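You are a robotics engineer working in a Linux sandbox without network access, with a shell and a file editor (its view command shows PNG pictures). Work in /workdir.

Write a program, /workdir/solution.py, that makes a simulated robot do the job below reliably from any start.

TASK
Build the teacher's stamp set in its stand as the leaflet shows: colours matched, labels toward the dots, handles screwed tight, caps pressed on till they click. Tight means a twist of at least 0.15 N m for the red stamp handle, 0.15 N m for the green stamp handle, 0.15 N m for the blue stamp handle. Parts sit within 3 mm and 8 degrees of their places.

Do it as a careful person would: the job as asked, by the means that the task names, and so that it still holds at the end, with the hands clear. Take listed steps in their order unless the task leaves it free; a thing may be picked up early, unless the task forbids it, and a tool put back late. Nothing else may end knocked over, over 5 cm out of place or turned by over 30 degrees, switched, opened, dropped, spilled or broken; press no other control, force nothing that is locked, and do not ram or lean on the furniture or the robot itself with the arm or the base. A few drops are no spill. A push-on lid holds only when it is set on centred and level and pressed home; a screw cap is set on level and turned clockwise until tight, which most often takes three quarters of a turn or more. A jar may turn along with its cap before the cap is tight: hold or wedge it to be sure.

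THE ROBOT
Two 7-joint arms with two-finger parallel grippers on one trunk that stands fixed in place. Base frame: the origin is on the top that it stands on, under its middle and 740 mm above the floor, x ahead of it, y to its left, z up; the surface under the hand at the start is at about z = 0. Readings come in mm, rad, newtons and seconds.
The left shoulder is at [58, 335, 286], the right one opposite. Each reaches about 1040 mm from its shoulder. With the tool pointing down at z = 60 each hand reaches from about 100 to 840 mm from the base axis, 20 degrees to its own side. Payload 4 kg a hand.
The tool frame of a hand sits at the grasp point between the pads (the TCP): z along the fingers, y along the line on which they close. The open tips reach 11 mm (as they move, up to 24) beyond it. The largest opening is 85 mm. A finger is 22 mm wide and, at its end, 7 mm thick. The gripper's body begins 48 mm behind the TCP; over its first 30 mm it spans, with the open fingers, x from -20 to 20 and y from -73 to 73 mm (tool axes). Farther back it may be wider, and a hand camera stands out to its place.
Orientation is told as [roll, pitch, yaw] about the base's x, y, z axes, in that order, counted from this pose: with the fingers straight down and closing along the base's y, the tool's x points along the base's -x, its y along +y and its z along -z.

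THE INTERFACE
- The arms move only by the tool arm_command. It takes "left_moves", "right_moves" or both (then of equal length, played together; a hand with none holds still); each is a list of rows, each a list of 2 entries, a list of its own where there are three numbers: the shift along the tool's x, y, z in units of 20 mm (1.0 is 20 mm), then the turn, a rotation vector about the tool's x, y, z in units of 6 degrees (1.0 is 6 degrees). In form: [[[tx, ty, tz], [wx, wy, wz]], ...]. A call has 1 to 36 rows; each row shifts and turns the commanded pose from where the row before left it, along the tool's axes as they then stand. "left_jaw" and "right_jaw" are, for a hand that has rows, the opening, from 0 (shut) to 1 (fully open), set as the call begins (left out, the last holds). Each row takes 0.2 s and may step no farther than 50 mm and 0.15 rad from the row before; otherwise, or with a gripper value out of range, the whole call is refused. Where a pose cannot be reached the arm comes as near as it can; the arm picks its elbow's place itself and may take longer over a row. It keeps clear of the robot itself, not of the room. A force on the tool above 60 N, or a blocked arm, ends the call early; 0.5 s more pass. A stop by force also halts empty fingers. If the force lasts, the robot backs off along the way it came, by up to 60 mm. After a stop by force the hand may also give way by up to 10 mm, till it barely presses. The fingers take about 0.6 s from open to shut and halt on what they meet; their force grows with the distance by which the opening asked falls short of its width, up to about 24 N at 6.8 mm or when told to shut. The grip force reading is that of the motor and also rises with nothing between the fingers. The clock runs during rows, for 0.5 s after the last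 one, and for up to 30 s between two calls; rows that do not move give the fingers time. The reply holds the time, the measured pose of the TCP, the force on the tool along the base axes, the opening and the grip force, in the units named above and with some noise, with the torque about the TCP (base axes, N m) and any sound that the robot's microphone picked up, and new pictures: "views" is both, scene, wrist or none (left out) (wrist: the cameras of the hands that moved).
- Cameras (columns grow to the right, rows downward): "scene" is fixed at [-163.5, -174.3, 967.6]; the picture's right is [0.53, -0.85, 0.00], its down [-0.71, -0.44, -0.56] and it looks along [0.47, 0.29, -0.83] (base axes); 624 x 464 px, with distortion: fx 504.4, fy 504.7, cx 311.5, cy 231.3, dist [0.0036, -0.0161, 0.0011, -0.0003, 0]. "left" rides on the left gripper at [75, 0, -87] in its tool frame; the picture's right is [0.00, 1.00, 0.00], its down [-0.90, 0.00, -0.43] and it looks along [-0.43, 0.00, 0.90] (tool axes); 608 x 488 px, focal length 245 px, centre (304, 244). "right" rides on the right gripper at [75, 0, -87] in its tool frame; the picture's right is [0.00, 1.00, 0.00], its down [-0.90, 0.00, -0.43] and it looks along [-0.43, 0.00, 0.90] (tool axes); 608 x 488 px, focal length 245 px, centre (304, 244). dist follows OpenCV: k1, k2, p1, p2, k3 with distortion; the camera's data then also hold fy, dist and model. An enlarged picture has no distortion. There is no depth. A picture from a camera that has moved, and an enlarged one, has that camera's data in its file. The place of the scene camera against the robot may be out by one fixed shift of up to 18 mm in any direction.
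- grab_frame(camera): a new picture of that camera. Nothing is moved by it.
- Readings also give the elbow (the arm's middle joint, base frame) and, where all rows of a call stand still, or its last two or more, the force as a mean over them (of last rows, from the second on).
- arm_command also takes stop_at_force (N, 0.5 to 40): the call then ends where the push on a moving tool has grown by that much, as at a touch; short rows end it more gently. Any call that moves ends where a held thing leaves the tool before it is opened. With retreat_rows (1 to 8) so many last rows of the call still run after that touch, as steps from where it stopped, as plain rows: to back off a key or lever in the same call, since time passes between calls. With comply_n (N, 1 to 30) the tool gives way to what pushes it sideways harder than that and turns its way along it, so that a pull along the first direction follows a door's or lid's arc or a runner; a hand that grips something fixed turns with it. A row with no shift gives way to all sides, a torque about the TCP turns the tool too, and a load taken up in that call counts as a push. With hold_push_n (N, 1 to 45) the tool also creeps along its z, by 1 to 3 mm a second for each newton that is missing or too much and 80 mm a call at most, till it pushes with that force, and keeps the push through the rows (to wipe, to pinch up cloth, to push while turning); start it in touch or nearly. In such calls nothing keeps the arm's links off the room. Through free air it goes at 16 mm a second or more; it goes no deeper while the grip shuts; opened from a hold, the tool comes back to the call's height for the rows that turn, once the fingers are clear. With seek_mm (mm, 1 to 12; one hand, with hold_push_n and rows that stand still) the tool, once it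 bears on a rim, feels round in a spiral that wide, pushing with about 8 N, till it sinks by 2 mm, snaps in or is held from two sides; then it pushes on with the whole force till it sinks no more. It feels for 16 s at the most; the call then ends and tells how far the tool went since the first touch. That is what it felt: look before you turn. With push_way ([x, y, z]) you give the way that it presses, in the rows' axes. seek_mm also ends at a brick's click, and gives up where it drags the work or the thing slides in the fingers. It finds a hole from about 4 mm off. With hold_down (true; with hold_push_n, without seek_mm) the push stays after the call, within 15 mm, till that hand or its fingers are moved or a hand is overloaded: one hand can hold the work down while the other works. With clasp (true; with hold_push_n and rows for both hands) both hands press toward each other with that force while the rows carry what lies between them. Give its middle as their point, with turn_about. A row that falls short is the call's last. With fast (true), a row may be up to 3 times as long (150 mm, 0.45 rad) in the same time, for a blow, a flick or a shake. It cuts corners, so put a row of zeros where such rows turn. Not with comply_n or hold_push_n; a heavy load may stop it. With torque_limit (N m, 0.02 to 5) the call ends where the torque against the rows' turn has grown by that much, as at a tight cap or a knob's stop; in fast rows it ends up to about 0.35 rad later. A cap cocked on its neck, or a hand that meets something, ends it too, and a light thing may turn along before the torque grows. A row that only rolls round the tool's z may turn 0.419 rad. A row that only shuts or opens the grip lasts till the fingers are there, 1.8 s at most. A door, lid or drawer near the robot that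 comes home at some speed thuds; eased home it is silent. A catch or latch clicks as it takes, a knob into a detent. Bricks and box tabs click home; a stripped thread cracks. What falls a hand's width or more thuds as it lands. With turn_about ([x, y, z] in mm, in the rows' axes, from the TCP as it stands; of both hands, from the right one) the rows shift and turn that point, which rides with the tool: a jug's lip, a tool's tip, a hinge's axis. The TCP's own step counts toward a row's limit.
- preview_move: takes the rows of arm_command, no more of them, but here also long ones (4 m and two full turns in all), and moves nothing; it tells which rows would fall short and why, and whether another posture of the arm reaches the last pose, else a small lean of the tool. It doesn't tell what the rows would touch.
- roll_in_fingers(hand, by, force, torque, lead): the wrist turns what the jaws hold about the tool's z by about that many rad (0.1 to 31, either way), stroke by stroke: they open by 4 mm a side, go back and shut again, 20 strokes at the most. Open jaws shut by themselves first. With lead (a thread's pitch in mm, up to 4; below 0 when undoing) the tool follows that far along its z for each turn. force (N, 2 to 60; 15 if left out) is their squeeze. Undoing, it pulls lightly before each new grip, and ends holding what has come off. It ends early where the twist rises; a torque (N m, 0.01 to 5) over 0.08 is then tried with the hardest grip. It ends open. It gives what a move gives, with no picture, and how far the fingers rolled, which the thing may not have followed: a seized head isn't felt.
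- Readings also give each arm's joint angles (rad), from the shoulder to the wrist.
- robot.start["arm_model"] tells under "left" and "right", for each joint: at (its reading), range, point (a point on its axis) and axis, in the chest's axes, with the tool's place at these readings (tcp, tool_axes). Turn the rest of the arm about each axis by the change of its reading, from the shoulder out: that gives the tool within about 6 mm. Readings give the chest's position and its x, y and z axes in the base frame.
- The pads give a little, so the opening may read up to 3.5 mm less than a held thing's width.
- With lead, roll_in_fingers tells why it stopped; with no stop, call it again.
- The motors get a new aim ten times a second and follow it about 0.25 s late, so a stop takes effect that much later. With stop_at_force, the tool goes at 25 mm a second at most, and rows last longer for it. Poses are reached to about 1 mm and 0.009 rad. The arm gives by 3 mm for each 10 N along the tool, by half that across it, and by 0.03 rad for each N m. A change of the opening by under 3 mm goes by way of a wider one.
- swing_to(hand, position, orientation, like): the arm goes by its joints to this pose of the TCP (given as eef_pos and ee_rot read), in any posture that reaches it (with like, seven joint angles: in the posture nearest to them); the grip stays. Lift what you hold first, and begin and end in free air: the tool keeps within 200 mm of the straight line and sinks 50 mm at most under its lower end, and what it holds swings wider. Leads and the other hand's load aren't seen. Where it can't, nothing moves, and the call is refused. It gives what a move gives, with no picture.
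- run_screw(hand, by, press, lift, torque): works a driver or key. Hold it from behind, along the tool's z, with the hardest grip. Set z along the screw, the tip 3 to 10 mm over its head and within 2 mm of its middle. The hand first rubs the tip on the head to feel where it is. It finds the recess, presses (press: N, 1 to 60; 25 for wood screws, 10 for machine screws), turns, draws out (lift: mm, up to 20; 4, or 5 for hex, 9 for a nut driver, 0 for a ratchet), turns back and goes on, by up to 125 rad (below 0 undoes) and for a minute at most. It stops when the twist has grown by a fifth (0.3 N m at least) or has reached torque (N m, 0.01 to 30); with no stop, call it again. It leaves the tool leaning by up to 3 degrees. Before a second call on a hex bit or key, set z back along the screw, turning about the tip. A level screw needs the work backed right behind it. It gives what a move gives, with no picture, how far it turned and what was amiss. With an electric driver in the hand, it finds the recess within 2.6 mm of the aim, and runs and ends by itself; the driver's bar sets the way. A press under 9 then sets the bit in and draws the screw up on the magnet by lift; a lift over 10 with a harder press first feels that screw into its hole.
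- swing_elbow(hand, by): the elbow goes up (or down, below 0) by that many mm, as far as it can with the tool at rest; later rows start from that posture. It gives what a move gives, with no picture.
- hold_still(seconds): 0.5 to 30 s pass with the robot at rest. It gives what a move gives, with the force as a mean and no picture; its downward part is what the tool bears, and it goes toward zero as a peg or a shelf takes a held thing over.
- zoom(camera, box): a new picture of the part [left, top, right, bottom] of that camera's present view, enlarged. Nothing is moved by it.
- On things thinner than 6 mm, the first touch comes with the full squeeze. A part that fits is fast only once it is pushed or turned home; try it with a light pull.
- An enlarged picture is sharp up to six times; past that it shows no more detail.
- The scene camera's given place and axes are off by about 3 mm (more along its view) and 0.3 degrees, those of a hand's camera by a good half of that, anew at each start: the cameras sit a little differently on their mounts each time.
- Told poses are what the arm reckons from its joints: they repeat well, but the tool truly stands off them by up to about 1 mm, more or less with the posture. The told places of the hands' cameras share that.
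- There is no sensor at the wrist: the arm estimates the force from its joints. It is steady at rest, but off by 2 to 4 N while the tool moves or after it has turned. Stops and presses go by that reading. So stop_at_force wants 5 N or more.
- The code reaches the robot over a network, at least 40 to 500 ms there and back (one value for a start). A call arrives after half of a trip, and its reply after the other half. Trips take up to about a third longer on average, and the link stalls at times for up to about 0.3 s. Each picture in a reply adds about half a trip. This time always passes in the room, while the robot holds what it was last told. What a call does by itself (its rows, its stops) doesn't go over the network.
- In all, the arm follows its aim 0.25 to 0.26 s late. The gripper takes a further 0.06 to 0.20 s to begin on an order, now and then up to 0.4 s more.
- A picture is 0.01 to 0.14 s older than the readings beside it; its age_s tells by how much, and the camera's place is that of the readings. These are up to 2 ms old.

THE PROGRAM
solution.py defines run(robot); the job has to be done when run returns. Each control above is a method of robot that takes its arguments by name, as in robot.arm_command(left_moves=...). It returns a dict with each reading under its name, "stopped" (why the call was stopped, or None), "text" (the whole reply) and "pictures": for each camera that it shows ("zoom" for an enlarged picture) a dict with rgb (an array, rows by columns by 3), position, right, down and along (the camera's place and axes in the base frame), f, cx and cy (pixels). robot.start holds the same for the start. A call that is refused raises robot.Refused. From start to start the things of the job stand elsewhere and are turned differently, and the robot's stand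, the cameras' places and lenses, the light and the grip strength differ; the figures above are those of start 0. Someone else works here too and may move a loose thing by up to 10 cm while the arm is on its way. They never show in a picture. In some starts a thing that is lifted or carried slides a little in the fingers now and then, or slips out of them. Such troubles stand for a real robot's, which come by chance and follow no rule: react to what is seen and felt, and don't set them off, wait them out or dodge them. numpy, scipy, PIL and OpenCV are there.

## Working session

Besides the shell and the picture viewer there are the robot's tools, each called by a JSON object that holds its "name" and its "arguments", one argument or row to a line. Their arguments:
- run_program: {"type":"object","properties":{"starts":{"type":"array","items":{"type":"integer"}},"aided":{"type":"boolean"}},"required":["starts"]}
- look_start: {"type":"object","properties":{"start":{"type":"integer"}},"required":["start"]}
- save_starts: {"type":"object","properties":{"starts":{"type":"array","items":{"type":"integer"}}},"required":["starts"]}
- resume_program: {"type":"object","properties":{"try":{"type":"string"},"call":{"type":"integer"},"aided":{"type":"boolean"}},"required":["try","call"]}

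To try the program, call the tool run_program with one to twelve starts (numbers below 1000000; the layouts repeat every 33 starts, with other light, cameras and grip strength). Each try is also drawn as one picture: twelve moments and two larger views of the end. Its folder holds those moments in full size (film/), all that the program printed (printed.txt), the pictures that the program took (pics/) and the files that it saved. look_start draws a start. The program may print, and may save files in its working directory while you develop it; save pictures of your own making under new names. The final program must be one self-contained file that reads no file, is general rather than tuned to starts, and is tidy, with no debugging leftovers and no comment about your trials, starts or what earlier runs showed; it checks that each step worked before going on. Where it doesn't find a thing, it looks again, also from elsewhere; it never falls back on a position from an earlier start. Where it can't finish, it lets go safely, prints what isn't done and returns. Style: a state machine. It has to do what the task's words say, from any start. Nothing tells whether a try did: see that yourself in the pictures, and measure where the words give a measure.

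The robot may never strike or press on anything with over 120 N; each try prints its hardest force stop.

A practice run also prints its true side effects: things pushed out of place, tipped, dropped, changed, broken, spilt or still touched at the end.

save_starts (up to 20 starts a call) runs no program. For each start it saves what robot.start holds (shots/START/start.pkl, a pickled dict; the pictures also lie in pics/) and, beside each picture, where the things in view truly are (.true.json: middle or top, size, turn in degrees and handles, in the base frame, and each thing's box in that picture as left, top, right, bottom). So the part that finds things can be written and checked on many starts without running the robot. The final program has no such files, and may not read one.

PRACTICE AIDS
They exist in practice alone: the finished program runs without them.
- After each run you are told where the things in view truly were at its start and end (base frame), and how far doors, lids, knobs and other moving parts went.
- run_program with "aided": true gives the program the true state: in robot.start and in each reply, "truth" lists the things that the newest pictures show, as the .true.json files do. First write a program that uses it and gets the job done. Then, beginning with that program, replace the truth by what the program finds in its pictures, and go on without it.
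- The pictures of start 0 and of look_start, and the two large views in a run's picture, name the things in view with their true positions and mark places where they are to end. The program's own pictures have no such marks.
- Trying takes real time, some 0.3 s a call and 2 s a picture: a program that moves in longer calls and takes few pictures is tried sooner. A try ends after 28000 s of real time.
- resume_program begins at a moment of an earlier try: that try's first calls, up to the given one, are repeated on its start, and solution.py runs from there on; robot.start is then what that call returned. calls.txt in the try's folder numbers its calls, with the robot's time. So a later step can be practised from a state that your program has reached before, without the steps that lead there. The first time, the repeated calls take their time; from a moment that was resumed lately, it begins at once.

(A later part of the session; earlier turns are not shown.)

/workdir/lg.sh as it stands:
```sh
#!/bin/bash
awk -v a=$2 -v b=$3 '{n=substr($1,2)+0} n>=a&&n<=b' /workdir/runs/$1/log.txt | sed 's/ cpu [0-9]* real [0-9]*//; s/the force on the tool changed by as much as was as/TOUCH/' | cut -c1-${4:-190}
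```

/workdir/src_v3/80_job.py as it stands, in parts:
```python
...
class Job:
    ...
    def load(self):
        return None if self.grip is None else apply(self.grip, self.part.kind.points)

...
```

```bash
cd /workdir && cat > /tmp/a.py <<'E'
import pickle,sys,numpy as np
c=pickle.load(open('runs/013_start24/calls.pkl','rb'))
for i in (630,635,647,652,664,669,681):
    n,kw,r=c[i]
    print(i,n,{k:v for k,v in kw.items() if 'moves' not in k}, r['stopped'], r['right_ee_rot'], r['right_joint angles'])
    print('   ',[l for l in r['text'].splitlines() if not l.startswith(('left','right','chest','clock'))][:6])
E
python3 /tmp/a.py | cut -c1-700; cat ins.py
```

```text
630 arm_command {'hold_push_n': 9.0, 'seek_mm': 3.0} None [-0.003, -0.002, 3.121] [0.487, 0.902, -0.127, 1.269, 0.115, 0.977, -0.653]
    ['the right tool went since the first touch: [0.1, 3.8, 0.0]']
635 arm_command {'hold_push_n': 9.0, 'seek_mm': 3.0} None [-0.004, -0.003, 3.112] [0.489, 0.897, -0.113, 1.278, 0.101, 0.974, -0.646]
    ['the right tool went since the first touch: [-1.3, 1.3, -0.2]']
647 arm_command {'hold_push_n': 9.0, 'seek_mm': 3.0} None [-0.007, -0.007, 3.109] [0.508, 0.901, -0.098, 1.269, 0.082, 0.977, -0.648]
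    ['the right tool went since the first touch: [-2.9, 7.6, -0.1]']
652 arm_command {'hold_push_n': 9.0, 'seek_mm': 3.0} None [-0.002, -0.005, 3.067] [0.482, 0.888, -0.082, 1.295, 0.072, 0.965, -0.651]
    ['the right tool went since the first touch: [1.7, -12.3, -0.1]']
664 arm_command {'hold_push_n': 9.0, 'seek_mm': 3.0} None [-0.009, -0.007, 3.087] [0.513, 0.902, -0.077, 1.262, 0.059, 0.981, -0.649]
    ['the right tool went since the first touch: [0.3, 8.0, 0.0]']
669 arm_command {'hold_push_n': 9.0, 'seek_mm': 3.0} None [-0.002, -0.009, 3.095] [0.517, 0.904, -0.066, 1.255, 0.056, 0.99, -0.635]
    ['the right tool went since the first touch: [-0.5, 4.1, -0.1]']
681 arm_command {'hold_push_n': 9.0, 'seek_mm': 3.0} stopped in row 5 (right hand): it sank and bears again, or is held from two sides; the commanded pose is now the measured one [-0.014, -0.01, 3.095] [0.51, 0.895, -0.061, 1.304, 0.038, 0.942, -0.618]
    ['the right tool went since the first touch: [-3.4, -0.9, -7.8]', 'stopped in row 5 (right hand): it sank and bears again, or is held from two sides; the commanded pose is now the measured one']
import sys,re,numpy as np,pickle
from main import *
R={}
for d in sys.argv[1:]:
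    calls=pickle.load(open(d+'/calls.pkl','rb')); L=open(d+'/log.txt').read().splitlines()
    for i,l in enumerate(L):
        m=re.match(r'\[(\d+) \d+s\] SET_IN (.*?) (left|right) cpu',l)
        if not m: continue
        blk=[]
        for x in L[i+1:]:
            if re.match(r'\[\d+ \d+s\] [A-Z]',x): nxt=x.split()[2]; break
            if 'togoal' in x: blk.append(x)
        if not blk: continue
        kind=m[2].split()[1]; col=m[2].split()[0]; c=int(re.match(r'\[(\d+)',blk[0])[1]); r=calls[c][2]
        tg=lambda x:np.array([float(a) for a in re.search(r'togoal \[(.*?)\]',x)[1].split()])
        tr={t['name']:t for t in r.get('truth') or []}; off=[np.nan]*2
        name='small ink pad' if kind=='pad' else f"{col} picture cap" if kind=='cap' else f"{col} stamp {kind}"
        Rm=Rotation.from_euler('xyz',r[m[3]+'_ee_rot']).as_matrix()@TOOL_DOWN
        if name in tr and 'stamp stand' in tr:
            st=tr['stamp stand']; under={'mount':'die','handle':'die','cap':'handle'}.get(kind); u=tr.get(f"{col} stamp {under}")
            g=np.array(u['centre']) if u else apply(pose(st['centre'],yawed(np.radians(st['yaw']))),[*POCKETS['purple' if kind=='pad' else col][0],0])
            off=(Rm.T@((tr[name]['centre']-g)*[1,1,0]))[:2]-tg(blk[0])
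        R.setdefault(kind,[]).append([*off,*tg(blk[0]),sum('seek=' in x for x in blk),nxt=='CARRY'])
for k,r in R.items():
    r=np.array(r,float); print(k,len(r),'percep err mean',np.round(np.nanmean(r[:,:2],0),2),'sd',np.round(np.nanstd(r[:,:2],0),2),'aim err sd',np.round(r[:,2:4].std(0),2),'seeks',np.bincount(r[:,4].astype(int)),'fails',int(r[:,5].sum()))
```

```bash
cd /workdir && tail -n +121 src/55_parts.py; cat src/45_edges.py
```

```text
    return point, max(np.linalg.norm(A @ (point - eye)) for A, eye in zip(across, eyes))


def matched_patches(views, colour, known):
    """Patches of one colour that show the same low thing in all pictures, each as its point and its outlines.

    Some known solids are left out.
    """
    found = []
    for view in views:
        per_mm = view.f / view.pose[2, 3]
        cut = view.fingers | view.drawn(known, 2 * per_mm)
        found.append([Outline(view, patch, cut) for patch in patches(view.masks[colour] & ~cut, 25 * per_mm ** 2, 3 * per_mm)])
    matches = []
    for first in found[0] if all(found) else []:
        def doubt(other):
            point, miss = meeting_point([first, other])
            return miss + 0.15 * max(0.0, abs(point[2] - 25.0) - 25.0)
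        outlines = [first] + [min(others, key=doubt) for others in found[1:]]
        point, miss = meeting_point(outlines)
        if miss < 8.0 and -20.0 < point[2] < 125.0:
            matches.append((point, outlines))
    return matches


def fit_outlines(pairs, T, middle, spread, scale):
    """Moves a pose till points match outlines. Gives the pose and the misfit."""
    def residuals(x):
        now = nudged(T, x, middle)
        return np.concatenate([outline.misses(apply(now, points)) for outline, points in pairs])

    x = solve(residuals, spread, scale)
    misses = residuals(x)
    return nudged(T, x, middle), np.mean(np.minimum(misses ** 2, 9.0)) ** 0.5 if len(misses) >= 12 else np.inf


def silhouette(view, T, solids):
    """Spots along the outline that convex solids make together in a picture, and the way out at each."""
    flats = [view.project(apply(T, solid)).astype(np.float32) for solid in solids]
    hulls = [cv2.convexHull(flat, returnPoints=False).ravel() for flat in flats]
    spots, outs = [], []
    for solid, flat, hull in zip(solids, flats, hulls):
        loop = np.append(hull, hull[0])
        walked = np.append(0.0, np.linalg.norm(np.diff(solid[loop], axis=0), axis=1).cumsum())
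        side, share = np.divmod(np.interp(np.arange(0.5, walked[-1], 1.2), walked, np.arange(len(loop))), 1.0)
        start, end = loop[side.astype(int)], loop[side.astype(int) + 1]
        points, out = solid[start] + share[:, None] * (solid[end] - solid[start]), normals(flat[end] - flat[start])
        outside = [all(other is flat or cv2.pointPolygonTest(other[rim], tuple(pixel), False) < 0
                       for other, rim in zip(flats, hulls)) for pixel in view.project(apply(T, points)) + 0.5 * out]
        spots.append(points[outside])
        outs.append(out[outside])
    return np.vstack(spots), np.vstack(outs)


def cross_part(view, T, width, hidden, solids, colour, side):
    """Seeks the outline of some solids, with a colour on the inner side (1) or on the outer side (-1)."""
    spots, outs = silhouette(view, T, solids)
    crossings = Crossings(view, T, spots, side * outs, width, hidden)
    light = ndimage.uniform_filter1d(crossings.colours.mean(axis=2), 5, axis=1)
    change = np.linalg.norm(np.gradient(crossings.colours, axis=1), axis=2) / np.sqrt(np.abs(light) + 0.1)
    painted = view.lookup(view.masks[colour], crossings.lines, False)
    return crossings.settle(change, change * (0.1 + np.roll(painted, 3, axis=1)) * (1.3 - np.roll(painted, -3, axis=1)), 0.02)


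def trace(views, part, T, spread, widths, held=False, sunk=0.0):
    """Fits a part closely to its edges, free by a spread in the base's axes or, if it is held, in the tool's."""
    def seek(now, width):
        return [cross_part(view, now, width, view.fingers & (part.kind is HANDLE or not held), *face) for view in views
                for face in part.faces(apply(inverse(now), view.pose[:3, 3]), sunk)]

    return fit_edges(seek, T, part.kind.middle, spread, widths, views[0].tool[:3, :3] if held else np.eye(3))


def resting_turns(kind):
    """Orientations from which a fit reaches every way in which a part can lie."""
    def fan(pitch, roll, count, span):
        return [yawed(span * k / count) @ turn([roll, pitch, 0.0]) for k in range(count)]

    if kind is PAD:
        return fan(0, 0, 3, np.pi / 2)
    if kind is HANDLE:
        return fan(0, 0, 1, 0) + fan(1.4, 0, 6, 2 * np.pi)
    if kind is CAP:
        return fan(0, 0, 1, 0) + fan(0.6, 0, 4, 2 * np.pi)
    return fan(0, 0, 4, np.pi) + fan(np.pi / 2, 0, 2, np.pi) + fan(0, np.pi / 2, 3, np.pi)


def dark_body(view, label):
    """The outline of the ink pad's black box around the middle of its label."""
    near = view.drawn([label + rings((-22, 38), (0, 38))])
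    return Outline(view, view.masks["dark"] & near, ~near | view.fingers)


def identify(point, outlines, colour):
    """The part and pose that explain some outlines best, and the share of its edges that the pictures show."""
    rough = []
    for kind in [PAD] if colour == "purple" else [DIE, MOUNT, HANDLE, CAP]:
        part = Part(colour, kind)
        pairs = [(outline, np.vstack(part.painted)) for outline in outlines]
        if kind is PAD:
            pairs += [(dark_body(outline.view, point), kind.points) for outline in outlines]
        fits = []
        for rotation in resting_turns(kind):
            T, _ = fit_outlines(pairs, pose(point, rotation) @ pose(-kind.middle), kind.middle, [8] * 3 + [0.2] * 3, 2.0)
            T, misfit = fit_outlines(pairs, T, kind.middle, [5] * 3 + [0.2] * 3, 0.4)
            fits.append((misfit + 0.1 * max(0.0, -3.0 - apply(T, kind.points)[:, 2].min()), part, T))
        rough += sorted(fits, key=lambda fit: fit[0])[:2]
    views, results = [outline.view for outline in outlines], []
    for misfit, part, T in sorted(rough, key=lambda fit: fit[0])[:5]:
        T, share = trace(views, part, T, [4.0] * 3 + [0.2] * 3, (4.0, 2.5, 1.5, 1.0))
        results.append((share - 0.1 * misfit, part, T, share))
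        if share > 0.8:
            break
    return max(results, key=lambda result: result[0])[1:]


def settled(views, part, T, share):
    """A fitted pose, made level if the pictures bear that out."""
    if tilt_of(T) > 0.2:
        return T
    level = nudged(T, np.append(np.zeros(3), swing(T[:3, 2], UP)), part.kind.middle)
    level, level_share = trace(views, part, level, [3.0, 3.0, 3.0, 1e-5, 1e-5, 0.1], (2.5, 1.5, 1.0))
    return level if level_share > share - 0.18 else T


def retrace(view, part, T):
    """Fits a part again where it was seen to lie."""
    rock = 0.05 if tilt_of(T) > 0.01 else 1e-5
    return trace([view], part, T, [3.0, 3.0, 1.0, rock, rock, 0.05], (6.0, 3.0, 1.5, 0.8))


def trace_held(view, part, T):
    """Fits a part between the fingers, where it can slide and swing. Gives the pose and the share of its edges met."""
    spread = [4.0, 1.0, 4.0, 0.003, 0.06, 0.003]
    results = [trace([view], part, T, spread, (3.0, 1.5, 0.8, 0.6), held=True)]

    def merit(result):
        return result[1] - 0.4 * gap(result[0], T)[1]

    for pitch, z, x in itertools.product((0.0, -0.3, 0.3), (0.0, 7.0), (0.0, -7.0, 7.0)):
        if max(map(merit, results)) < 0.86:
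            start = nudged(T, np.array([x, 0.0, z, 0.0, pitch, 0.0]), part.kind.waist * UP, view.tool[:3, :3])
            results.append(trace([view], part, start, spread, (6.0, 3.0, 1.5, 0.8, 0.6), held=True))
    return max(results, key=merit)


def label_side(view, part, T):
    """Which long side of a mount bears the printed label: -1 or 1 along its y, or 0 if the picture doesn't tell."""
    eye = apply(inverse(T), view.pose[:3, 3])
    side = np.sign(eye[1])
    pixels = view.project(apply(T, lattice((-18.0, 19.0 * side, 5.5), (18.0, 19.0 * side, 13.5), 0.5)))
    if unit(eye - [0.0, 19.0 * side, 9.5])[1] * side < 0.2 or view.lookup(view.fingers, pixels, True).any():
        return 0
    painted = view.lookup(view.masks["faint " + part.colour], pixels, False).mean()
    dark, light = np.percentile(view.lookup(view.colours.mean(axis=2), pixels, 0.0), [4, 80])
    if painted < 0.5 and dark < 0.7 * light:
        return side
    return -side if painted > 0.85 and dark > 0.7 * light else 0


# ------------------------------------------------------------------------------------------ fitting shapes to edges

def solve(residuals, spread, scale, rounds=8, start=None):
    """Robust least squares. Each unknown is expected within its spread of 0, each residual within the scale.

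    Neighbouring residuals share their errors, so all together weigh no more than a few dozen.
    """
    spread = np.asarray(spread, float)
    x = np.zeros(len(spread)) if start is None else start / spread
    for _ in range(rounds):
        miss = residuals(x * spread) / scale
        slopes = np.column_stack([(residuals((x + 1e-3 * unit_step) * spread) / scale - miss) / 1e-3
                                  for unit_step in np.eye(len(x))])
        weighted = slopes.T / (1.0 + (miss / 2.0) ** 2) * min(1.0, 60.0 / max(len(miss), 1))
        step = np.linalg.solve(weighted @ slopes + np.eye(len(x)), weighted @ miss + x)
        x = x - step
        if np.abs(slopes @ step).max(initial=0.0) < 0.05:
            break
    return x * spread


def nudged(T, x, middle=np.zeros(3), axes=np.eye(3)):
    """A pose shifted along some axes, and turned about them at a point of its own frame."""
    rotation = turn(axes @ x[3:6]) @ T[:3, :3]
    return pose(apply(T, middle) + axes @ x[:3] - rotation @ middle, rotation)


def normals(steps):
    """Unit vectors at right angles to steps in a picture."""
    return steps @ [[0.0, -1.0], [1.0, 0.0]] / np.maximum(np.linalg.norm(steps, axis=1, keepdims=True), 1e-9)


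def summit(curves, near):
    """Where each curve peaks next to an index, between its samples, and how high; the height is 0 where it doesn't."""
    index = np.arange(len(curves))
    peak = near - 1 + curves[index[:, None], near[:, None] + [-1, 0, 1]].argmax(axis=1)
    before, top, after = (curves[index, peak + k] for k in (-1, 0, 1))
    exact = peak + 0.5 * (after - before) / np.maximum(2 * top - before - after, 1e-6)
    return exact, np.where((top >= before) & (top >= after), top, 0.0)


class Crossings:
    """Short lines of pixels across a shape's edges, and where on them the edges were found."""

    def __init__(self, view, T, spots, outs, width, hidden):
        self.view = view
        per_mm = view.f / max(apply(inverse(view.pose) @ T, spots)[:, 2].mean(), 50.0)
        half = int(width * per_mm) + 3
        self.offsets = np.arange(-half, half + 1)
        self.nearness = np.exp(-0.5 * (self.offsets / (1.2 * width * per_mm)) ** 2)
        lines = view.project(apply(T, spots))[:, None] + self.offsets[:, None] * outs[:, None]
        self.free = ~view.lookup(hidden, lines, True).any(axis=1)
        self.due = ~view.lookup(view.fingers, lines, False).any(axis=1)
        self.colours = cv2.remap(view.colours, lines.astype(np.float32), None, cv2.INTER_CUBIC)
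        self.spots, self.lines, self.outs, self.per_mm = spots, lines, outs, per_mm
        self.found = self.pixels = None

    def settle(self, strength, score, least):
        """Takes the peak of a strength nearest to the best score on each line as the edge."""
        score = (score * self.nearness)[:, 3:-3]
        exact, top = summit(strength, 3 + score.argmax(axis=1))
        self.found = self.free & (top > 0.0) & (score.max(axis=1) > least)
        self.pixels = self.lines[:, 0] + exact[:, None] * self.outs
        return self

    def misses(self, T):
        """By how many mm the edges lie outside the shape at a pose."""
        offsets = self.pixels - self.view.project(apply(T, self.spots))
        return (offsets * self.outs).sum(axis=1)[self.found] / self.per_mm


def fit_edges(seek, T, middle, spread, widths, axes=np.eye(3), camera=None):
    """Fits a pose, and a camera's error if one is given, to edges sought ever more narrowly.

    All edges may seem a little swollen or shrunk. Gives the pose and the share of the edges in view that it meets.
    """
    x, spread = np.zeros(7), list(spread) + [0.1]
    if camera:
        spread += [2.0] * 3 + [0.004] * 3
        x = np.concatenate([x, camera.fix[:3, 3], turn_vector(camera.fix[:3, :3])])

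    def residuals(x):
        if camera:
            camera.fix = nudged(np.eye(4), x[7:])
        now = nudged(T, x, middle, axes)
        return np.concatenate([each.misses(now) for each in crossings]) - x[6]

    for width in widths:
        crossings = seek(nudged(T, x, middle, axes), width)
        x = solve(residuals, spread, 0.2 * width, start=x)
        misses = residuals(x)
    met = (np.abs(misses) < 0.6 * widths[-1]) & np.concatenate([each.due[each.found] for each in crossings])
    sought = sum(max((each.free & each.due).sum(), min(0.3 * len(each.free), 60)) for each in crossings)
    return nudged(T, x, middle, axes), met.sum() / sought
```

```bash
cd /workdir && cat src/60_world.py
```

```text
# ---------------------------------------------------------------------------------------- what is on the table

HIGHEST = 290.0
TALL = 65.0
MAP_CELL = 8.0
MAP = np.stack(np.broadcast_arrays(np.arange(-200.0, 1150.0, MAP_CELL)[:, None], np.arange(-900.0, 950.0, MAP_CELL), 0.0),
               axis=-1)


def balls(points, radius):
    """Obstacles are rows of x, y, z and a radius."""
    return np.column_stack([points, np.full(len(points), radius)])


def rod(start, end, radius):
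    count = 2 + int(np.linalg.norm(np.subtract(end, start)) / (0.5 * radius))
    return balls(np.linspace(start, end, count), radius)


def thinned(points, cell, least):
    """The mean of the points in each cube that holds at least so many."""
    _, index, counts = np.unique(np.floor(points / cell), axis=0, return_inverse=True, return_counts=True)
    sums = np.column_stack([np.bincount(index.ravel(), points[:, axis], len(counts)) for axis in range(3)])
    return (sums / counts[:, None])[counts >= least]


MAST = np.vstack([rod((0, 0, 0), (0, 0, 50), 50.0), rod((0, 0, 100), (-130, 0, 600), 30.0),
                  balls(lattice((-110, -18, 100), (58, 18, 100), 12.0), 12.0)])


class Leaflet:
    """The steep sheet among the tall points, filled up to a whole tent."""

    def __init__(self, points):
        self.frame, self.balls = None, np.zeros((0, 4))
        if len(points) < 200:
            return
        chance, on = np.random.default_rng(0), np.zeros(len(points), bool)
        for a, b, c in chance.choice(points, (400, 3)):
            normal = unit(np.cross(b - a, c - a))
            near = np.abs((points - a) @ normal) < 4.0
            if 0.15 < abs(normal[2]) < 0.7 and near.sum() > on.sum():
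                on = near
        if on.sum() < 150:
            return
        middle = points[on].mean(axis=0)
        normal = np.linalg.svd(points[on] - middle, full_matrices=False)[2][2]
        normal *= np.sign(normal[2])
        back = -unit(normal * [1, 1, 0])
        self.slope = normal[2] / np.hypot(*normal[:2])
        self.frame = pose(middle - middle[2] * (UP + self.slope * back), np.column_stack([np.cross(back, UP), back, UP]))
        along = np.sort(apply(inverse(self.frame), points[on])[:, 0])
        along = max(np.split(along, 1 + np.flatnonzero(np.diff(along) > 30.0)), key=len)
        self.ends = along[2] - 5.0, along[-3] + 5.0
        sheet = lattice((self.ends[0], 0, 0), (self.ends[1], 0, 270), 12.0)
        sheet[:, 1] = self.slope * sheet[:, 2]
        rear = lattice((self.ends[0], 270 * self.slope, 0), (self.ends[1], 200, 270), 25.0)
        self.balls = balls(apply(self.frame, np.vstack([sheet, rear])), 3.0)

    def covers(self, point):
        if self.frame is None:
            return False
        along, back, height = apply(inverse(self.frame), point)
        return self.ends[0] < along < self.ends[1] and (self.slope - 0.25) * height - 4.0 < back < 200.0


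@dataclass(eq=False)
class Hint:
    """A low patch of colour that may be a part."""
    colour: str
    point: np.ndarray
    areas: list = field(default_factory=list)
    kind: Kind = None
    visits: int = 0


@dataclass(eq=False)
class Sighting:
    """A part that close pictures show, with the share of its edges that they bear out."""
    part: Part
    pose: np.ndarray
    share: float
    hint: Hint


class World:
    """The table, the obstacles, the stand with what is in it, and hints to the loose parts."""

    def __init__(self):
        self.stand = None
        self.placed = []
        self.edges = np.zeros((0, 3))
        self.leaflet = Leaflet(self.edges)
        self.seen = np.zeros(MAP.shape[:2], bool)
        self.table = np.zeros(MAP.shape[:2], bool)
        self.inland = np.zeros(MAP.shape[:2])
        self.hints = []

    def add_station(self, views):
        """Takes in three whole pictures from one station."""
        for view in views:
            self.seen |= ~view.lookup(view.fingers, view.project(MAP), True)
            self.table |= view.lookup(view.masks["table"] & ~view.fingers, view.project(MAP), False)
        self.measure_table()
        pixels, points = edge_points(views, HIGHEST)
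        self.edges = np.vstack([self.edges, thinned(points[points[:, 2] > 4.0], 6.0, 3)])
        self.leaflet = Leaflet(self.edges[self.edges[:, 2] > 40.0])
        self.add_hints(views[0], pixels, points[:, 2])

    def measure_table(self):
        """Works out how far each spot lies inside the table's rim."""
        pieces = patches(ndimage.binary_opening(self.table, iterations=2), 1, 2)
        top = np.zeros(self.table.shape, np.uint8)
        if pieces:
            cv2.fillConvexPoly(top, cv2.convexHull(np.argwhere(max(pieces, key=np.sum))[:, ::-1].astype(np.int32)), 1)
        self.inland = MAP_CELL * (ndimage.distance_transform_edt(top) - ndimage.distance_transform_edt(1 - top))

    def inside_rim(self, point):
        cell = np.clip(np.round((point[:2] - MAP[0, 0, :2]) / MAP_CELL).astype(int), 0, np.array(MAP.shape[:2]) - 1)
        return self.inland[tuple(cell)]

    def is_table(self, point, radius):
        """Whether most of a disc was seen to be table."""
        disc = np.linalg.norm(MAP[..., :2] - point[:2], axis=-1) < radius
        return self.table[disc].sum() > max(0.6 * self.seen[disc].sum(), 0.2 * disc.sum())

    def add_hints(self, view, pixels=np.zeros((0, 2), int), heights=np.zeros(0)):
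        """Notes the coloured patches of a picture; the heights of some pixels may be known."""
        hidden = view.fingers | view.drawn([solid for colour in POCKETS for solid in self.built(colour)], 4)
        if not len(heights) and self.leaflet.frame is not None:
            hidden |= view.drawn([self.leaflet.balls[:, :3]])
        for colour in POCKETS:
            for patch in patches(view.masks["faint " + colour] & ~hidden, 6, 4):
                known = heights[cv2.dilate(patch.astype(np.uint8), np.ones((5, 5)))[pixels[:, 1], pixels[:, 0]] > 0]
                height = np.median(known) if len(known) > 5 else 12.0
                pixel = np.argwhere(patch).mean(axis=0)[::-1]
                point, ray = view.on_level(pixel, height), view.rays(pixel)
                area = patch.sum() * (np.linalg.norm(point - view.pose[:3, 3]) / view.f) ** 2 / np.linalg.norm(ray) ** 3
                if -12.0 < height < 115.0 and 20.0 < area < 6000.0:
                    self.hint_at(colour, point).areas.append(area)

    def hint_at(self, colour, point):
        for hint in self.hints:
            if hint.colour == colour and np.linalg.norm((hint.point - point)[:2]) < 22.0:
                return hint
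        self.hints.append(Hint(colour, point))
        return self.hints[-1]

    def may_be_loose(self, colour, point):
        """False for a patch that is a drawing on the leaflet, a dot, a part in its place, or off the table."""
        spots = [(*DOTS[colour], STAND_TOP)] if colour in DOTS else []
        spots += [(*POCKETS[colour][0], part.kind.seat + part.kind.middle[2]) for part in self.placed if part.colour == colour]
        local = apply(inverse(self.stand), point)
        return (all(np.linalg.norm(local - spot) > 12.0 for spot in spots)
                and not self.leaflet.covers(point) and self.inside_rim(point) > -30.0)

    def sightings(self, views, colour):
        """Yields the loose parts of a colour in some close pictures, and notes them at their hints."""
        for point, outlines in matched_patches(views, colour, self.built(colour)):
            whole, on_stand = np.mean([outline.free for outline in outlines]) > 0.6, self.on_stand(point, 0.0)
            if self.may_be_loose(colour, point) and (whole or not on_stand):
                hint = self.hint_at(colour, point)
                if whole:
                    part, T, share = identify(point, outlines, colour)
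                    afloat = apply(T, part.kind.points)[:, 2].min() > 30.0 and not on_stand
                    if share > (0.75 if afloat else 0.58):
                        hint.kind, hint.point = part.kind, apply(T, part.kind.middle)
                        yield Sighting(part, T, share, hint)

    def best_hint(self, part):
        """The hint at which a part is likeliest to be, or None."""
        def doubt(hint):
            if hint.kind:
                return 1.2 * hint.visits + (-1.0 if hint.kind is part.kind else 4.0)
            size = abs(np.log(max(hint.areas) / part.kind.area)) if hint.areas else 0.8
            return 1.2 * hint.visits + size + 0.8 / max(len(hint.areas), 1)

        hints = [hint for hint in self.hints if hint.colour == part.colour and doubt(hint) < 3.9
                 and (hint.kind or self.may_be_loose(hint.colour, hint.point))]
        return min(hints, key=doubt, default=None)

    def take(self, part, point):
        """Forgets a part that was lifted from a point."""
        self.hints.remove(self.hint_at(part.colour, point))
        self.edges = self.edges[np.linalg.norm(self.edges - point, axis=1) > np.linalg.norm(np.ptp(part.kind.points, axis=0)) / 2]

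    def expect(self, part, point):
        self.hints.append(Hint(part.colour, point, kind=part.kind))

    def on_stand(self, points, margin):
        return (np.abs(apply(inverse(self.stand), points)[..., :2]) < STAND_HALF + margin).all(axis=-1)

    def placed_solids(self, stand):
        return [apply(part.place(stand), solid) for part in self.placed for solid in part.kind.solids]

    def built(self, colour):
        """The solids of one colour that belong to the stand: its dot, and the parts in their places."""
        if self.stand is None:
            return []
        dots = [apply(self.stand, rings((STAND_TOP, DOT_RADIUS)) + (*DOTS[colour], 0.0))] if colour in DOTS else []
        return dots + [apply(part.place(self.stand), solid)
                       for part in self.placed if part.colour == colour for solid in part.kind.solids]

    def obstacles(self):
        """Everything fixed or tall, and the stand with the parts in it."""
        found = [MAST, self.leaflet.balls]
        tall = self.edges[self.edges[:, 2] > TALL]
        if self.stand is not None:
            tall = tall[~self.on_stand(tall, 5.0) | (tall[:, 2] > 130.0)]
            found.append(balls(apply(self.stand, lattice((*-STAND_HALF, STAND_TOP), (*STAND_HALF, STAND_TOP), 8.0)), 0.0))
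            for part in self.placed:
                for solid in part.kind.solids:
                    skin = solid if len(solid) > 8 else lattice(solid.min(axis=0), solid.max(axis=0), 9.0)
                    found.append(balls(apply(part.place(self.stand), skin), 0.5))
        return np.vstack(found + [balls(tall, 3.0)])
```

```bash
cd /workdir && cat src/70_plan.py
```

```text
# ---------------------------------------------------------------------------------------------------- planning

CRUISE = 72.0
BACK_OFF = 45.0
MOST_LEAN = np.radians(56.0)
BOWS = [(0, 0, 0), (0, 0, 70), (0, 0, 150), (-110, 0, 0), (0, 110, 0), (0, -110, 0), (110, 0, 0), (0, 0, 250),
        (-110, 0, 150), (0, 110, 150), (0, -110, 150), (110, 0, 150), (0, -200, 80), (0, 200, 80), (0, 0, 330)]


def cheapest(options, extra_cost):
    """Yields costs and options from the cheapest on; the extra cost of an option is worked out only where needed."""
    heap = [(cost, n, False, option) for n, (cost, option) in enumerate(options) if np.isfinite(cost)]
    heapq.heapify(heap)
    while heap:
        cost, n, complete, option = heapq.heappop(heap)
        if complete:
            yield cost, option
        elif np.isfinite(more := extra_cost(option)):
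            heapq.heappush(heap, (cost + more, n, True, option))


def hand_boxes(opening, load=None, slack=0.0, backward=0.0):
    """The room that a hand needs, also while it opens by some slack and backs off; load is points in the tool frame."""
    boxes = np.array(finger_boxes(opening + slack) + BODY_BOXES, float)
    boxes[:, 1, 2] += np.where(boxes[:, 1, 2] > -30.0, tip_reach(opening) - tip_reach(opening + slack), 0.0)
    boxes[boxes[:, 1, 2] < 0.0] += [[-4.0], [4.0]]
    boxes[:, 0, 2] -= backward
    return boxes if load is None else np.vstack([boxes, [[load.min(axis=0), load.max(axis=0)]]])


def lowest(T, boxes):
    return T[2, 3] + np.minimum(boxes[:, 0] * T[2, :3], boxes[:, 1] * T[2, :3]).sum(axis=1).min()


def gap_to_line(obstacles, start, end):
    offsets, line = obstacles[:, :3] - start, end - start
    share = np.clip(offsets @ line / (line @ line), 0.0, 1.0)
    return (np.linalg.norm(offsets - share[:, None] * line, axis=1) - obstacles[:, 3]).min()


def forearm_room(wrist, elbow, obstacles):
    return gap_to_line(obstacles[obstacles[:, 2] > 50.0], wrist, elbow) - LINK_RADIUS - 4.0


def room(arm, T, boxes, obstacles):
    """The least gap between obstacles and a hand with its wrist and forearm, the elbow being raised."""
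    local = apply(inverse(T), obstacles[:, :3])
    reach = obstacles[:, 3:] + 30.0
    near = ((local > boxes[:, 0].min(axis=0) - reach) & (local < boxes[:, 1].max(axis=0) + reach)).all(axis=1)
    out = np.maximum(boxes[:, 0] - local[near, None], local[near, None] - boxes[:, 1])
    gaps = np.linalg.norm(np.maximum(out, 0.0), axis=2) + np.minimum(out.max(axis=2), 0.0) - obstacles[near, 3:]
    wrist = arm.wrist_of(T)
    return min([gaps.min(initial=30.0)] + [forearm_room(wrist, end, obstacles)
                                           for end in (T[:3, 3] - 170.0 * T[:3, 2], arm.elbow_of(T))])


def crowding(free, least, ample):
    """The cost of a gap."""
    return np.inf if free < least else 1.5 * max(0.0, ample - free) / ample


class Planner:
    """Chooses ways, viewpoints, grasps and places that the arms reach and that keep clear of everything."""

    def __init__(self, world, arms):
        self.world, self.arms = world, arms
        self.rests = {}
        self.chance = np.random.default_rng(1)

    def other(self, arm):
        return self.arms[1 - self.arms.index(arm)]

    def surroundings(self, arm, as_it_stands=False):
        """The obstacles for an arm, with the other arm at rest or as it stands."""
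        other = self.other(arm)
        T = other.pose if as_it_stands else self.rests[other]
        wrist, elbow = other.wrist_of(T), other.elbow_of(T)
        limbs = [rod(other.shoulder, elbow, 60.0), rod(elbow, wrist, 60.0), rod(wrist, T[:3, 3], 60.0),
                 balls(apply(T, [(75, 0, -110), (0, 45, -50), (0, -45, -50)]), 50.0)]
        columns = [rod(each.shoulder * [1, 1, 0], each.shoulder + 10.0 * UP, LINK_RADIUS) for each in self.arms]
        return np.vstack([self.world.obstacles()] + limbs + columns)

    def over_table(self, arm, T):
        """Whether the table goes on beyond a station, so that no wall is near."""
        outward = (T[1, 3] - arm.shoulder[1]) * arm.inward < 0.0
        return self.world.is_table(T[:3, 3] + ([0.0, -140.0 * arm.inward, 0.0] if outward else [140.0, 0.0, 0.0]), 90.0)

    def awkwardness(self, arm, T):
        """The cost of reaching out over the table's rim, where a wall may be, or close by the mast."""
        inside, wrist = self.world.inside_rim, arm.wrist_of(T)
        overhang = max(0.0, 60.0 - inside(wrist), 20.0 - inside(apply(T, arm.camera.mount[:3, 3])))
        return overhang / 30.0 + max(0.0, 70.0 - forearm_room(wrist, arm.elbow_of(T), MAST)) / 35.0

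    def choose_rests(self):
        for arm in self.arms:
            stations = [arm.station(np.radians(bearing), 390.0, 380.0, -np.pi / 2) for bearing in (-45, -25, -5, 10)]
            self.rests[arm] = next((T for T in stations if self.over_table(arm, T)), stations[-1])

    def lifted(self, T, boxes):
        """A pose raised above all loose things, and near the stand above the parts in it."""
        world, floor = self.world, CRUISE
        if world.placed and world.on_stand(T[:3, 3], 130.0):
            floor = max(part.kind.seat + part.kind.points[:, 2].max() for part in world.placed) + 12.0
        return shifted(T, UP * max(0.0, max(floor, CRUISE) - lowest(T, boxes)))

    def route(self, arm, goal, load=None, onward=()):
        """A clear way to a goal from which the arm can go on through some poses, or None."""
        boxes = hand_boxes(FULL_OPENING if load is None else arm.opening, load)
        obstacles = self.surroundings(arm, as_it_stands=True)
        start = self.lifted(arm.aim, boxes)
        least = min([14.0] + [room(arm, T, boxes, obstacles) - 3.0 for T in (start, goal)])
        previews = 0
        for bow in BOWS:
            path = [start] + [self.lifted(T, boxes) for T in arm.sweep(start, goal, np.array(bow, float))[:-1]] + [goal]
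            if all(room(arm, T, boxes, obstacles) >= least for T in path):
                if arm.in_reach(path + list(onward)):
                    return path
                previews += 1
                if previews == 3:
                    break
        return None

    def steady_steps(self, arm, path):
        """For how many poses of a path the elbow stays high, clear of things, and off the walls beside the table."""
        obstacles = self.surroundings(arm, as_it_stands=True)
        for count, (T, elbow) in enumerate(zip(path, arm.chain.elbows(arm.joints, path))):
            walled = (arm.shoulder[1] - elbow[1]) * arm.inward > 20.0 and self.world.inside_rim(elbow) < 40.0
            risky = walled or forearm_room(arm.wrist_of(T), elbow, obstacles) < 40.0
            if np.linalg.norm(elbow - arm.elbow_of(T)) > (45.0 if risky else 150.0):
                return count
        return len(path)

    def viewpoints(self, point, arms, slant, whim, wish=lambda arm, T: 0.0):
        """Arms and poses that show a point, at a slant (a tangent) from the tool's axis toward the fingers."""
        boxes, obstacles = hand_boxes(FULL_OPENING), {arm: self.surroundings(arm) for arm in arms}
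        leans = [np.zeros(3)] + [size * np.array([np.cos(a), np.sin(a), 0.0])
                                 for size in (0.3, 0.6, 0.85) for a in np.arange(8) * np.pi / 4]
        options = []
        for arm, distance, lean, twist in itertools.product(arms, (230.0, 310.0, 410.0), leans, np.linspace(-2.1, 2.1, 9)):
            cost = distance / 130.0 + 2.5 * np.linalg.norm(lean) + 0.1 * abs(twist) + self.chance.uniform(0.0, whim)
            options.append((cost + 0.15 * abs(twist - arm.present_twist()), (arm, distance, lean, twist)))

        def placed(arm, distance, lean, twist):
            T = arm.joined(point + (distance - 87.0) * turn(lean) @ UP, lean, twist)
            offset = arm.camera.mount[:3, 3] + distance * np.array([-slant, 0.0, 1.0])
            return pose(point - T[:3, :3] @ offset, T[:3, :3])

        def extra_cost(option):
            arm, T = option[0], placed(*option)
            cost = wish(arm, T) + self.awkwardness(arm, T) + sum(arm.strain(corner) for corner in triangle(T)) / 3
            if not np.isfinite(cost) or self.lifted(T, boxes)[2, 3] > T[2, 3]:
                return np.inf
            eye = apply(T, arm.camera.mount[:3, 3])
            sight = gap_to_line(obstacles[arm], eye, point + 70.0 * unit(eye - point))
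            free = min(room(arm, corner, boxes, obstacles[arm]) for corner in triangle(T))
            return cost + crowding(free, 10.0, 25.0) + crowding(sight, 15.0, 45.0)

        return ((option[0], placed(*option)) for _, option in cheapest(options, extra_cost))

    def fitting(self, arm, part, frame, width):
        """The cost and the pose in which an arm best sets a part into its place; frame is the tool in the part."""
        boxes, obstacles = hand_boxes(width, slack=8.0), self.surroundings(arm)
        obstacles = obstacles[obstacles[:, 2] > STAND_TOP + 10.0]
        options = []
        for k in range(part.kind.turns):
            goal = part.place(self.world.stand) @ pose(rotation=yawed(2 * np.pi * k / part.kind.turns))
            T = goal @ frame
            cost = arm.strain(T) + arm.strain(shifted(T, 100.0 * UP)) + 0.1 * abs(arm.split(T)[1])
            options.append((cost + self.awkwardness(arm, T), goal))
        return next(cheapest(options, lambda goal: crowding(room(arm, goal @ frame, boxes, obstacles), 0.0, 8.0)),
                    (np.inf, None))

    def spots(self, arm, part, grip):
        """Poses on the bare table for a held part, those first from which it is best taken again."""
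        world, kind = self.world, part.kind
        free = world.table & ~world.on_stand(MAP, 10.0)
        for hint in world.hints:
            free &= np.linalg.norm(MAP[..., :2] - hint.point[:2], axis=-1) > 30.0
        radii = ndimage.distance_transform_edt(ndimage.binary_closing(free))[::3, ::3] * MAP_CELL
        place, tool_up = part.place(world.stand)[:3, 3], -grip[2, :3]
        side = unit(tool_up * [1, 1, 0]) if kind.round else np.sign(tool_up) * np.eye(3)[np.abs(tool_up[:2]).argmax()]
        ups = [UP] if tool_up[2] > np.cos(MOST_LEAN + 0.1) else [side]
        options = []
        for spot, radius in zip(MAP[::3, ::3][radii > 35.0], radii[radii > 35.0]):
            cost = max(0.0, 70.0 - radius) / 30.0 + np.linalg.norm(spot - place) / 300.0 + max(0.0, 200.0 - spot[0]) / 80.0
            for up, yaw in itertools.product(ups, np.arange(12) * np.pi / 6):
                options.append((cost + self.chance.uniform(0.0, 2.0), (spot, yawed(yaw) @ turn(swing(up, UP)))))
        clutter = world.edges[world.edges[:, 2] > 6.0]
        grasping, boxes = Grasping(self, part, clutter), hand_boxes(arm.opening, slack=12.0, backward=BACK_OFF)

        def placed(spot, rotation):
            return pose(spot - (rotation @ kind.middle) * [1, 1, 0] - UP * (kind.points @ rotation[2]).min(), rotation)

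        def extra_cost(option):
            T = placed(*option) @ inverse(grip)
            cost = arm.strain(T) + arm.strain(shifted(T, 90.0 * UP)) + 0.2 * gap(T, arm.pose)[1]
            if np.isfinite(cost):
                cost += self.awkwardness(arm, T) + crowding(room(arm, T, boxes, grasping.obstacles[arm]), 3.0, 15.0)
            return cost

        rated = []
        for cost, option in itertools.islice(cheapest(options, extra_cost), 60):
            next_cost, _ = next(grasping.grasps(placed(*option), arm, 0.0, coarse=True), (20.0, None))
            rated.append((0.5 * cost + next_cost, placed(*option)))
        return [P for _, P in sorted(rated, key=lambda result: result[0])]


@dataclass(eq=False)
class Grasp:
    arm: Arm
    azimuth: float
    pitch: float
    frame: np.ndarray  # the tool's pose in the part's frame
    width: float
    slack: float


class Grasping:
    """Rates the ways to take a part from among some clutter."""

    def __init__(self, planner, part, clutter):
        self.planner, self.part = planner, part
        self.obstacles = {arm: np.vstack([planner.surroundings(arm), balls(clutter, 0.0)]) for arm in planner.arms}
        self.fittings = {}

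    def options(self, P, active, whim, coarse):
        kind, planner = self.part.kind, self.planner
        azimuths = np.arange(4) * np.pi / 2
        if kind.round:
            azimuths = np.arctan2(P[2, 1], P[2, 0]) + (azimuths if coarse else np.arange(24) * np.pi / 12)
        shies = (0.0, 2.0) if kind is DIE else (0.0, 2.0, 4.0)
        manners = [(shies[-1], 0.0, 14.0)] if coarse else list(itertools.product(shies, (0.0, -6.0, 6.0), (14.0, 7.0)))
        for azimuth, pitch in itertools.product(azimuths, np.radians(np.arange(-135, 136, 15))):
            rotation = (P @ kind.held_at(azimuth, pitch))[:3, :3]
            lean = np.arccos(np.clip(-rotation[2, 2], -1.0, 1.0))
            if lean < MOST_LEAN and abs(rotation[2, 1]) < 0.6:
                regrasps = np.ceil(abs(pitch) / (2 * MOST_LEAN) + 0.5) if abs(pitch) > 0.01 else 0.0
                cost = 1.5 * lean + 2.0 * abs(rotation[2, 1]) + 4.0 * regrasps + (abs(pitch) if regrasps == 1 else 0.0)
                for arm, (shy, aside, slack) in itertools.product(planner.arms, manners):
                    extra = 0.25 * shy + 0.15 * abs(aside) + 0.4 * (slack < 10.0) + 0.3 * (arm is not active)
                    yield (cost + extra + planner.chance.uniform(0.0, whim),
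                           Grasp(arm, azimuth, pitch, kind.held_at(azimuth, pitch, shy, aside), kind.width(azimuth), slack))

    def extra_cost(self, P, grasp):
        planner, kind, arm, T = self.planner, self.part.kind, grasp.arm, P @ grasp.frame
        ground = max(0.0, apply(P, kind.points)[:, 2].min()) if tilt_of(P) < 0.1 else 0.0
        boxes = hand_boxes(grasp.width, slack=grasp.slack)
        high = planner.lifted(backed(T, BACK_OFF), boxes)
        cost = arm.strain(T) + arm.strain(high)
        if not np.isfinite(cost) or lowest(T, boxes) < ground + 1.5:
            return np.inf
        free = min(room(arm, T, hand_boxes(grasp.width, slack=grasp.slack, backward=BACK_OFF), self.obstacles[arm]),
                   room(arm, high, boxes, self.obstacles[arm]))
        cost += crowding(free, -4.0, 9.0) + (free < 0.5) * (9.0 - 2.0 * free) + planner.awkwardness(arm, T)
        if np.isfinite(cost) and abs(grasp.pitch) < 0.01:
            key = arm, 0.0 if kind.round else grasp.azimuth
            if key not in self.fittings:
                self.fittings[key] = planner.fitting(arm, self.part, grasp.frame, grasp.width)[0]
            cost += min(self.fittings[key], 4.0)
        return cost

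    def grasps(self, P, active, whim, coarse=False):
        """Costs and grasps of the part at a pose, the best first: those that set it in at once come before the others."""
        given = set()
        for cost, grasp in cheapest(self.options(P, active, whim, coarse), lambda grasp: self.extra_cost(P, grasp)):
            if (grasp.arm, grasp.azimuth, grasp.pitch) not in given:
                given.add((grasp.arm, grasp.azimuth, grasp.pitch))
                yield cost, grasp


def triangle(T):
    """Three poses around one, for stereo."""
    return [T @ pose(offset) for offset in ((-36.0, 0.0, 0.0), (22.0, -34.0, 0.0), (22.0, 34.0, 0.0))]
```

```bash
cd /workdir && ./lg.sh 013_start30 96 185 165 | grep -v "raise_elbow\|best_hint\|fit_stand.*q 0\.[0-3]\|move . open\|move . stop=7.0 at\|settled" | tail -42
```

```text
[112 196s] VERIFY blue die right
[114 198s]    fit_stand (329.9,283.7,0.2 y-89.9 t0.0) q 1.00 ERR [-1.1  0.7  0.2] true y-90.0 t0
[115 198s]    trace blue die (297.2,326.6,22.3 y-90.0 t0.0) moved [ 0.9 -0.6 -0.1] 0.0d q 0.96 ERR [-0.8  0.6 -0.2] true y90.0 t0
[115 198s] NEXT_PART blue die right
[115 198s] FIND green die right
[124 214s]    identify green handle (348.7,667.3,0.3 y53.6 t0.3) q 0.97 ERR [-0.2  0.2  0.3] true y98.0 t0
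[124 214s]    identify green cap (420.0,604.3,5.1 y21.8 t26.0) q 0.93 ERR [ 0.  -0.1 -0.5] true y-84.0 t27
[124 214s]    identify green cap (422.4,605.6,4.8 y64.3 t23.3) q 0.71 ERR [ 1.2  0.6 -0.7] true y-84.0 t27
[125 214s] FIND green die left
[132 226s]    identify green die (386.7,12.0,4.7 y120.2 t2.3) q 0.95 ERR [0.2 0.6 0.2] true y-60.0 t0
[132 226s] PICK green die left
[132 226s]    grasp 0.0 left az 90 pitch 0 w 44 slack 14.0
[135 231s]    retrace (387.1,12.4,4.5 y120.1 t0.0) moved [0.2 0.1 0.6] 0.1d q 0.97 ERR [ 0.1  0.4 -0. ] true y-60.0 t0
[140 240s] CHECK_GRIP green die left
[141 240s]    trace_held (386.6,12.7,71.9 y119.9 t2.4) moved [0.1 0.4 1.3] 2.5d q 0.93 ERR [0.4 0.1 0.4] true y-60.0 t0
[141 240s] CARRY green die left
[144 243s]    fit_stand (331.0,283.5,0.2 y-89.9 t0.0) q 0.97 ERR [0.  0.5 0.2] true y-90.0 t0
[145 243s]    trace_held (347.6,242.3,94.2 y90.1 t0.5) moved [-0.3 -0.   2.1] 0.5d q 0.93 ERR [ 0.4  0.3 -0.3] true y-90.0 t3
[145 243s] SET_IN green die left
[147 248s]    move l X stop=7.0 at [383.5 242.1  72.2] off [0.7 0.2 0.5] w 32.9 F [2.0, 0.5, 0.4] togoal [ 0.8 -0.1] h 36.5 the held thing left the tool; the command
[149 250s] FIND green die left
[156 257s]    identify green die (383.2,244.3,25.7 y88.1 t11.4) q 0.91 ERR [ 0.5  0.2 -0.2] true y-92.0 t11
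[156 257s]    identify green mount (378.0,139.0,0.5 y98.8 t0.5) q 1.00 ERR [ 0.9 -0.  -0. ] true y-81.0 t0
[156 257s] PICK green die left
[156 257s]    grasp 1.0 left az 90 pitch 0 w 44 slack 14.0
[159 264s]    retrace (381.6,241.6,24.1 y88.5 t0.0) moved [-1.5  0.3 -0.3] 0.3d q 0.68 ERR [-1.4  1.6 -1.4] true y-92.0 t11
[164 272s] CHECK_GRIP green die left
[165 272s]    trace_held (383.0,242.7,86.2 y88.8 t0.9) moved [ 2.8 -0.3 -3.1] 0.5d q 0.35 ERR [0.3 2.6 1.7] true y-92.0 t12
[165 272s] CARRY green die left
[168 275s]    fit_stand (330.7,283.8,0.0 y-89.9 t0.0) q 0.98 ERR [-0.3  0.8  0. ] true y-90.0 t0
[169 275s]    trace_held (335.2,242.8,134.2 y90.1 t1.0) moved [ 2.5 -0.2 -2.3] 0.7d q 0.37 ERR [0.6 2.7 0.7] true y-91.0 t11
[169 275s] CARRY green die left
[172 278s]    fit_stand (330.6,283.6,-0.1 y-89.9 t0.0) q 0.92 ERR [-0.4  0.6 -0.1] true y-90.0 t0
[173 278s]    trace_held (382.5,242.5,118.6 y90.3 t15.4) moved [ 5.1  0.2 -0.5] 15.0d q 0.41 ERR [ 2.9  2.5 -0.6] true y-91.0 t11
[173 278s] CARRY green die left
[176 281s]    fit_stand (330.5,283.4,0.0 y-89.8 t0.0) q 0.93 ERR [-0.5  0.4  0. ] true y-90.0 t0
[177 281s]    trace_held (408.4,242.6,177.0 y89.9 t14.2) moved [ 5.7  0.1 -3.8] 13.8d q 0.46 ERR [3.4 2.6 2.9] true y-91.0 t11
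[177 281s] CARRY green die left
[177 281s] SET_DOWN green die left
[177 281s]    spots 60 (520.0,636.0,0.0 y90.0 t0.0) (520.0,636.0,0.0 y60.0 t0.0)
[180 289s]    trace_held (524.3,636.5,73.3 y90.6 t10.5) moved [ 0.5  0.1 -1. ] 10.6d q 0.40 ERR [-1.4  2.3 -0.6] true y-90.0 t12
[183 295s]    move l X stop=7.0 at [519.1 636.6  34.3] off [-0.5  0.1 12.2] w 45.3 F [-0.5, -0.8, -0.2] foot [519.  636.6   2.2] TOUCH 
```

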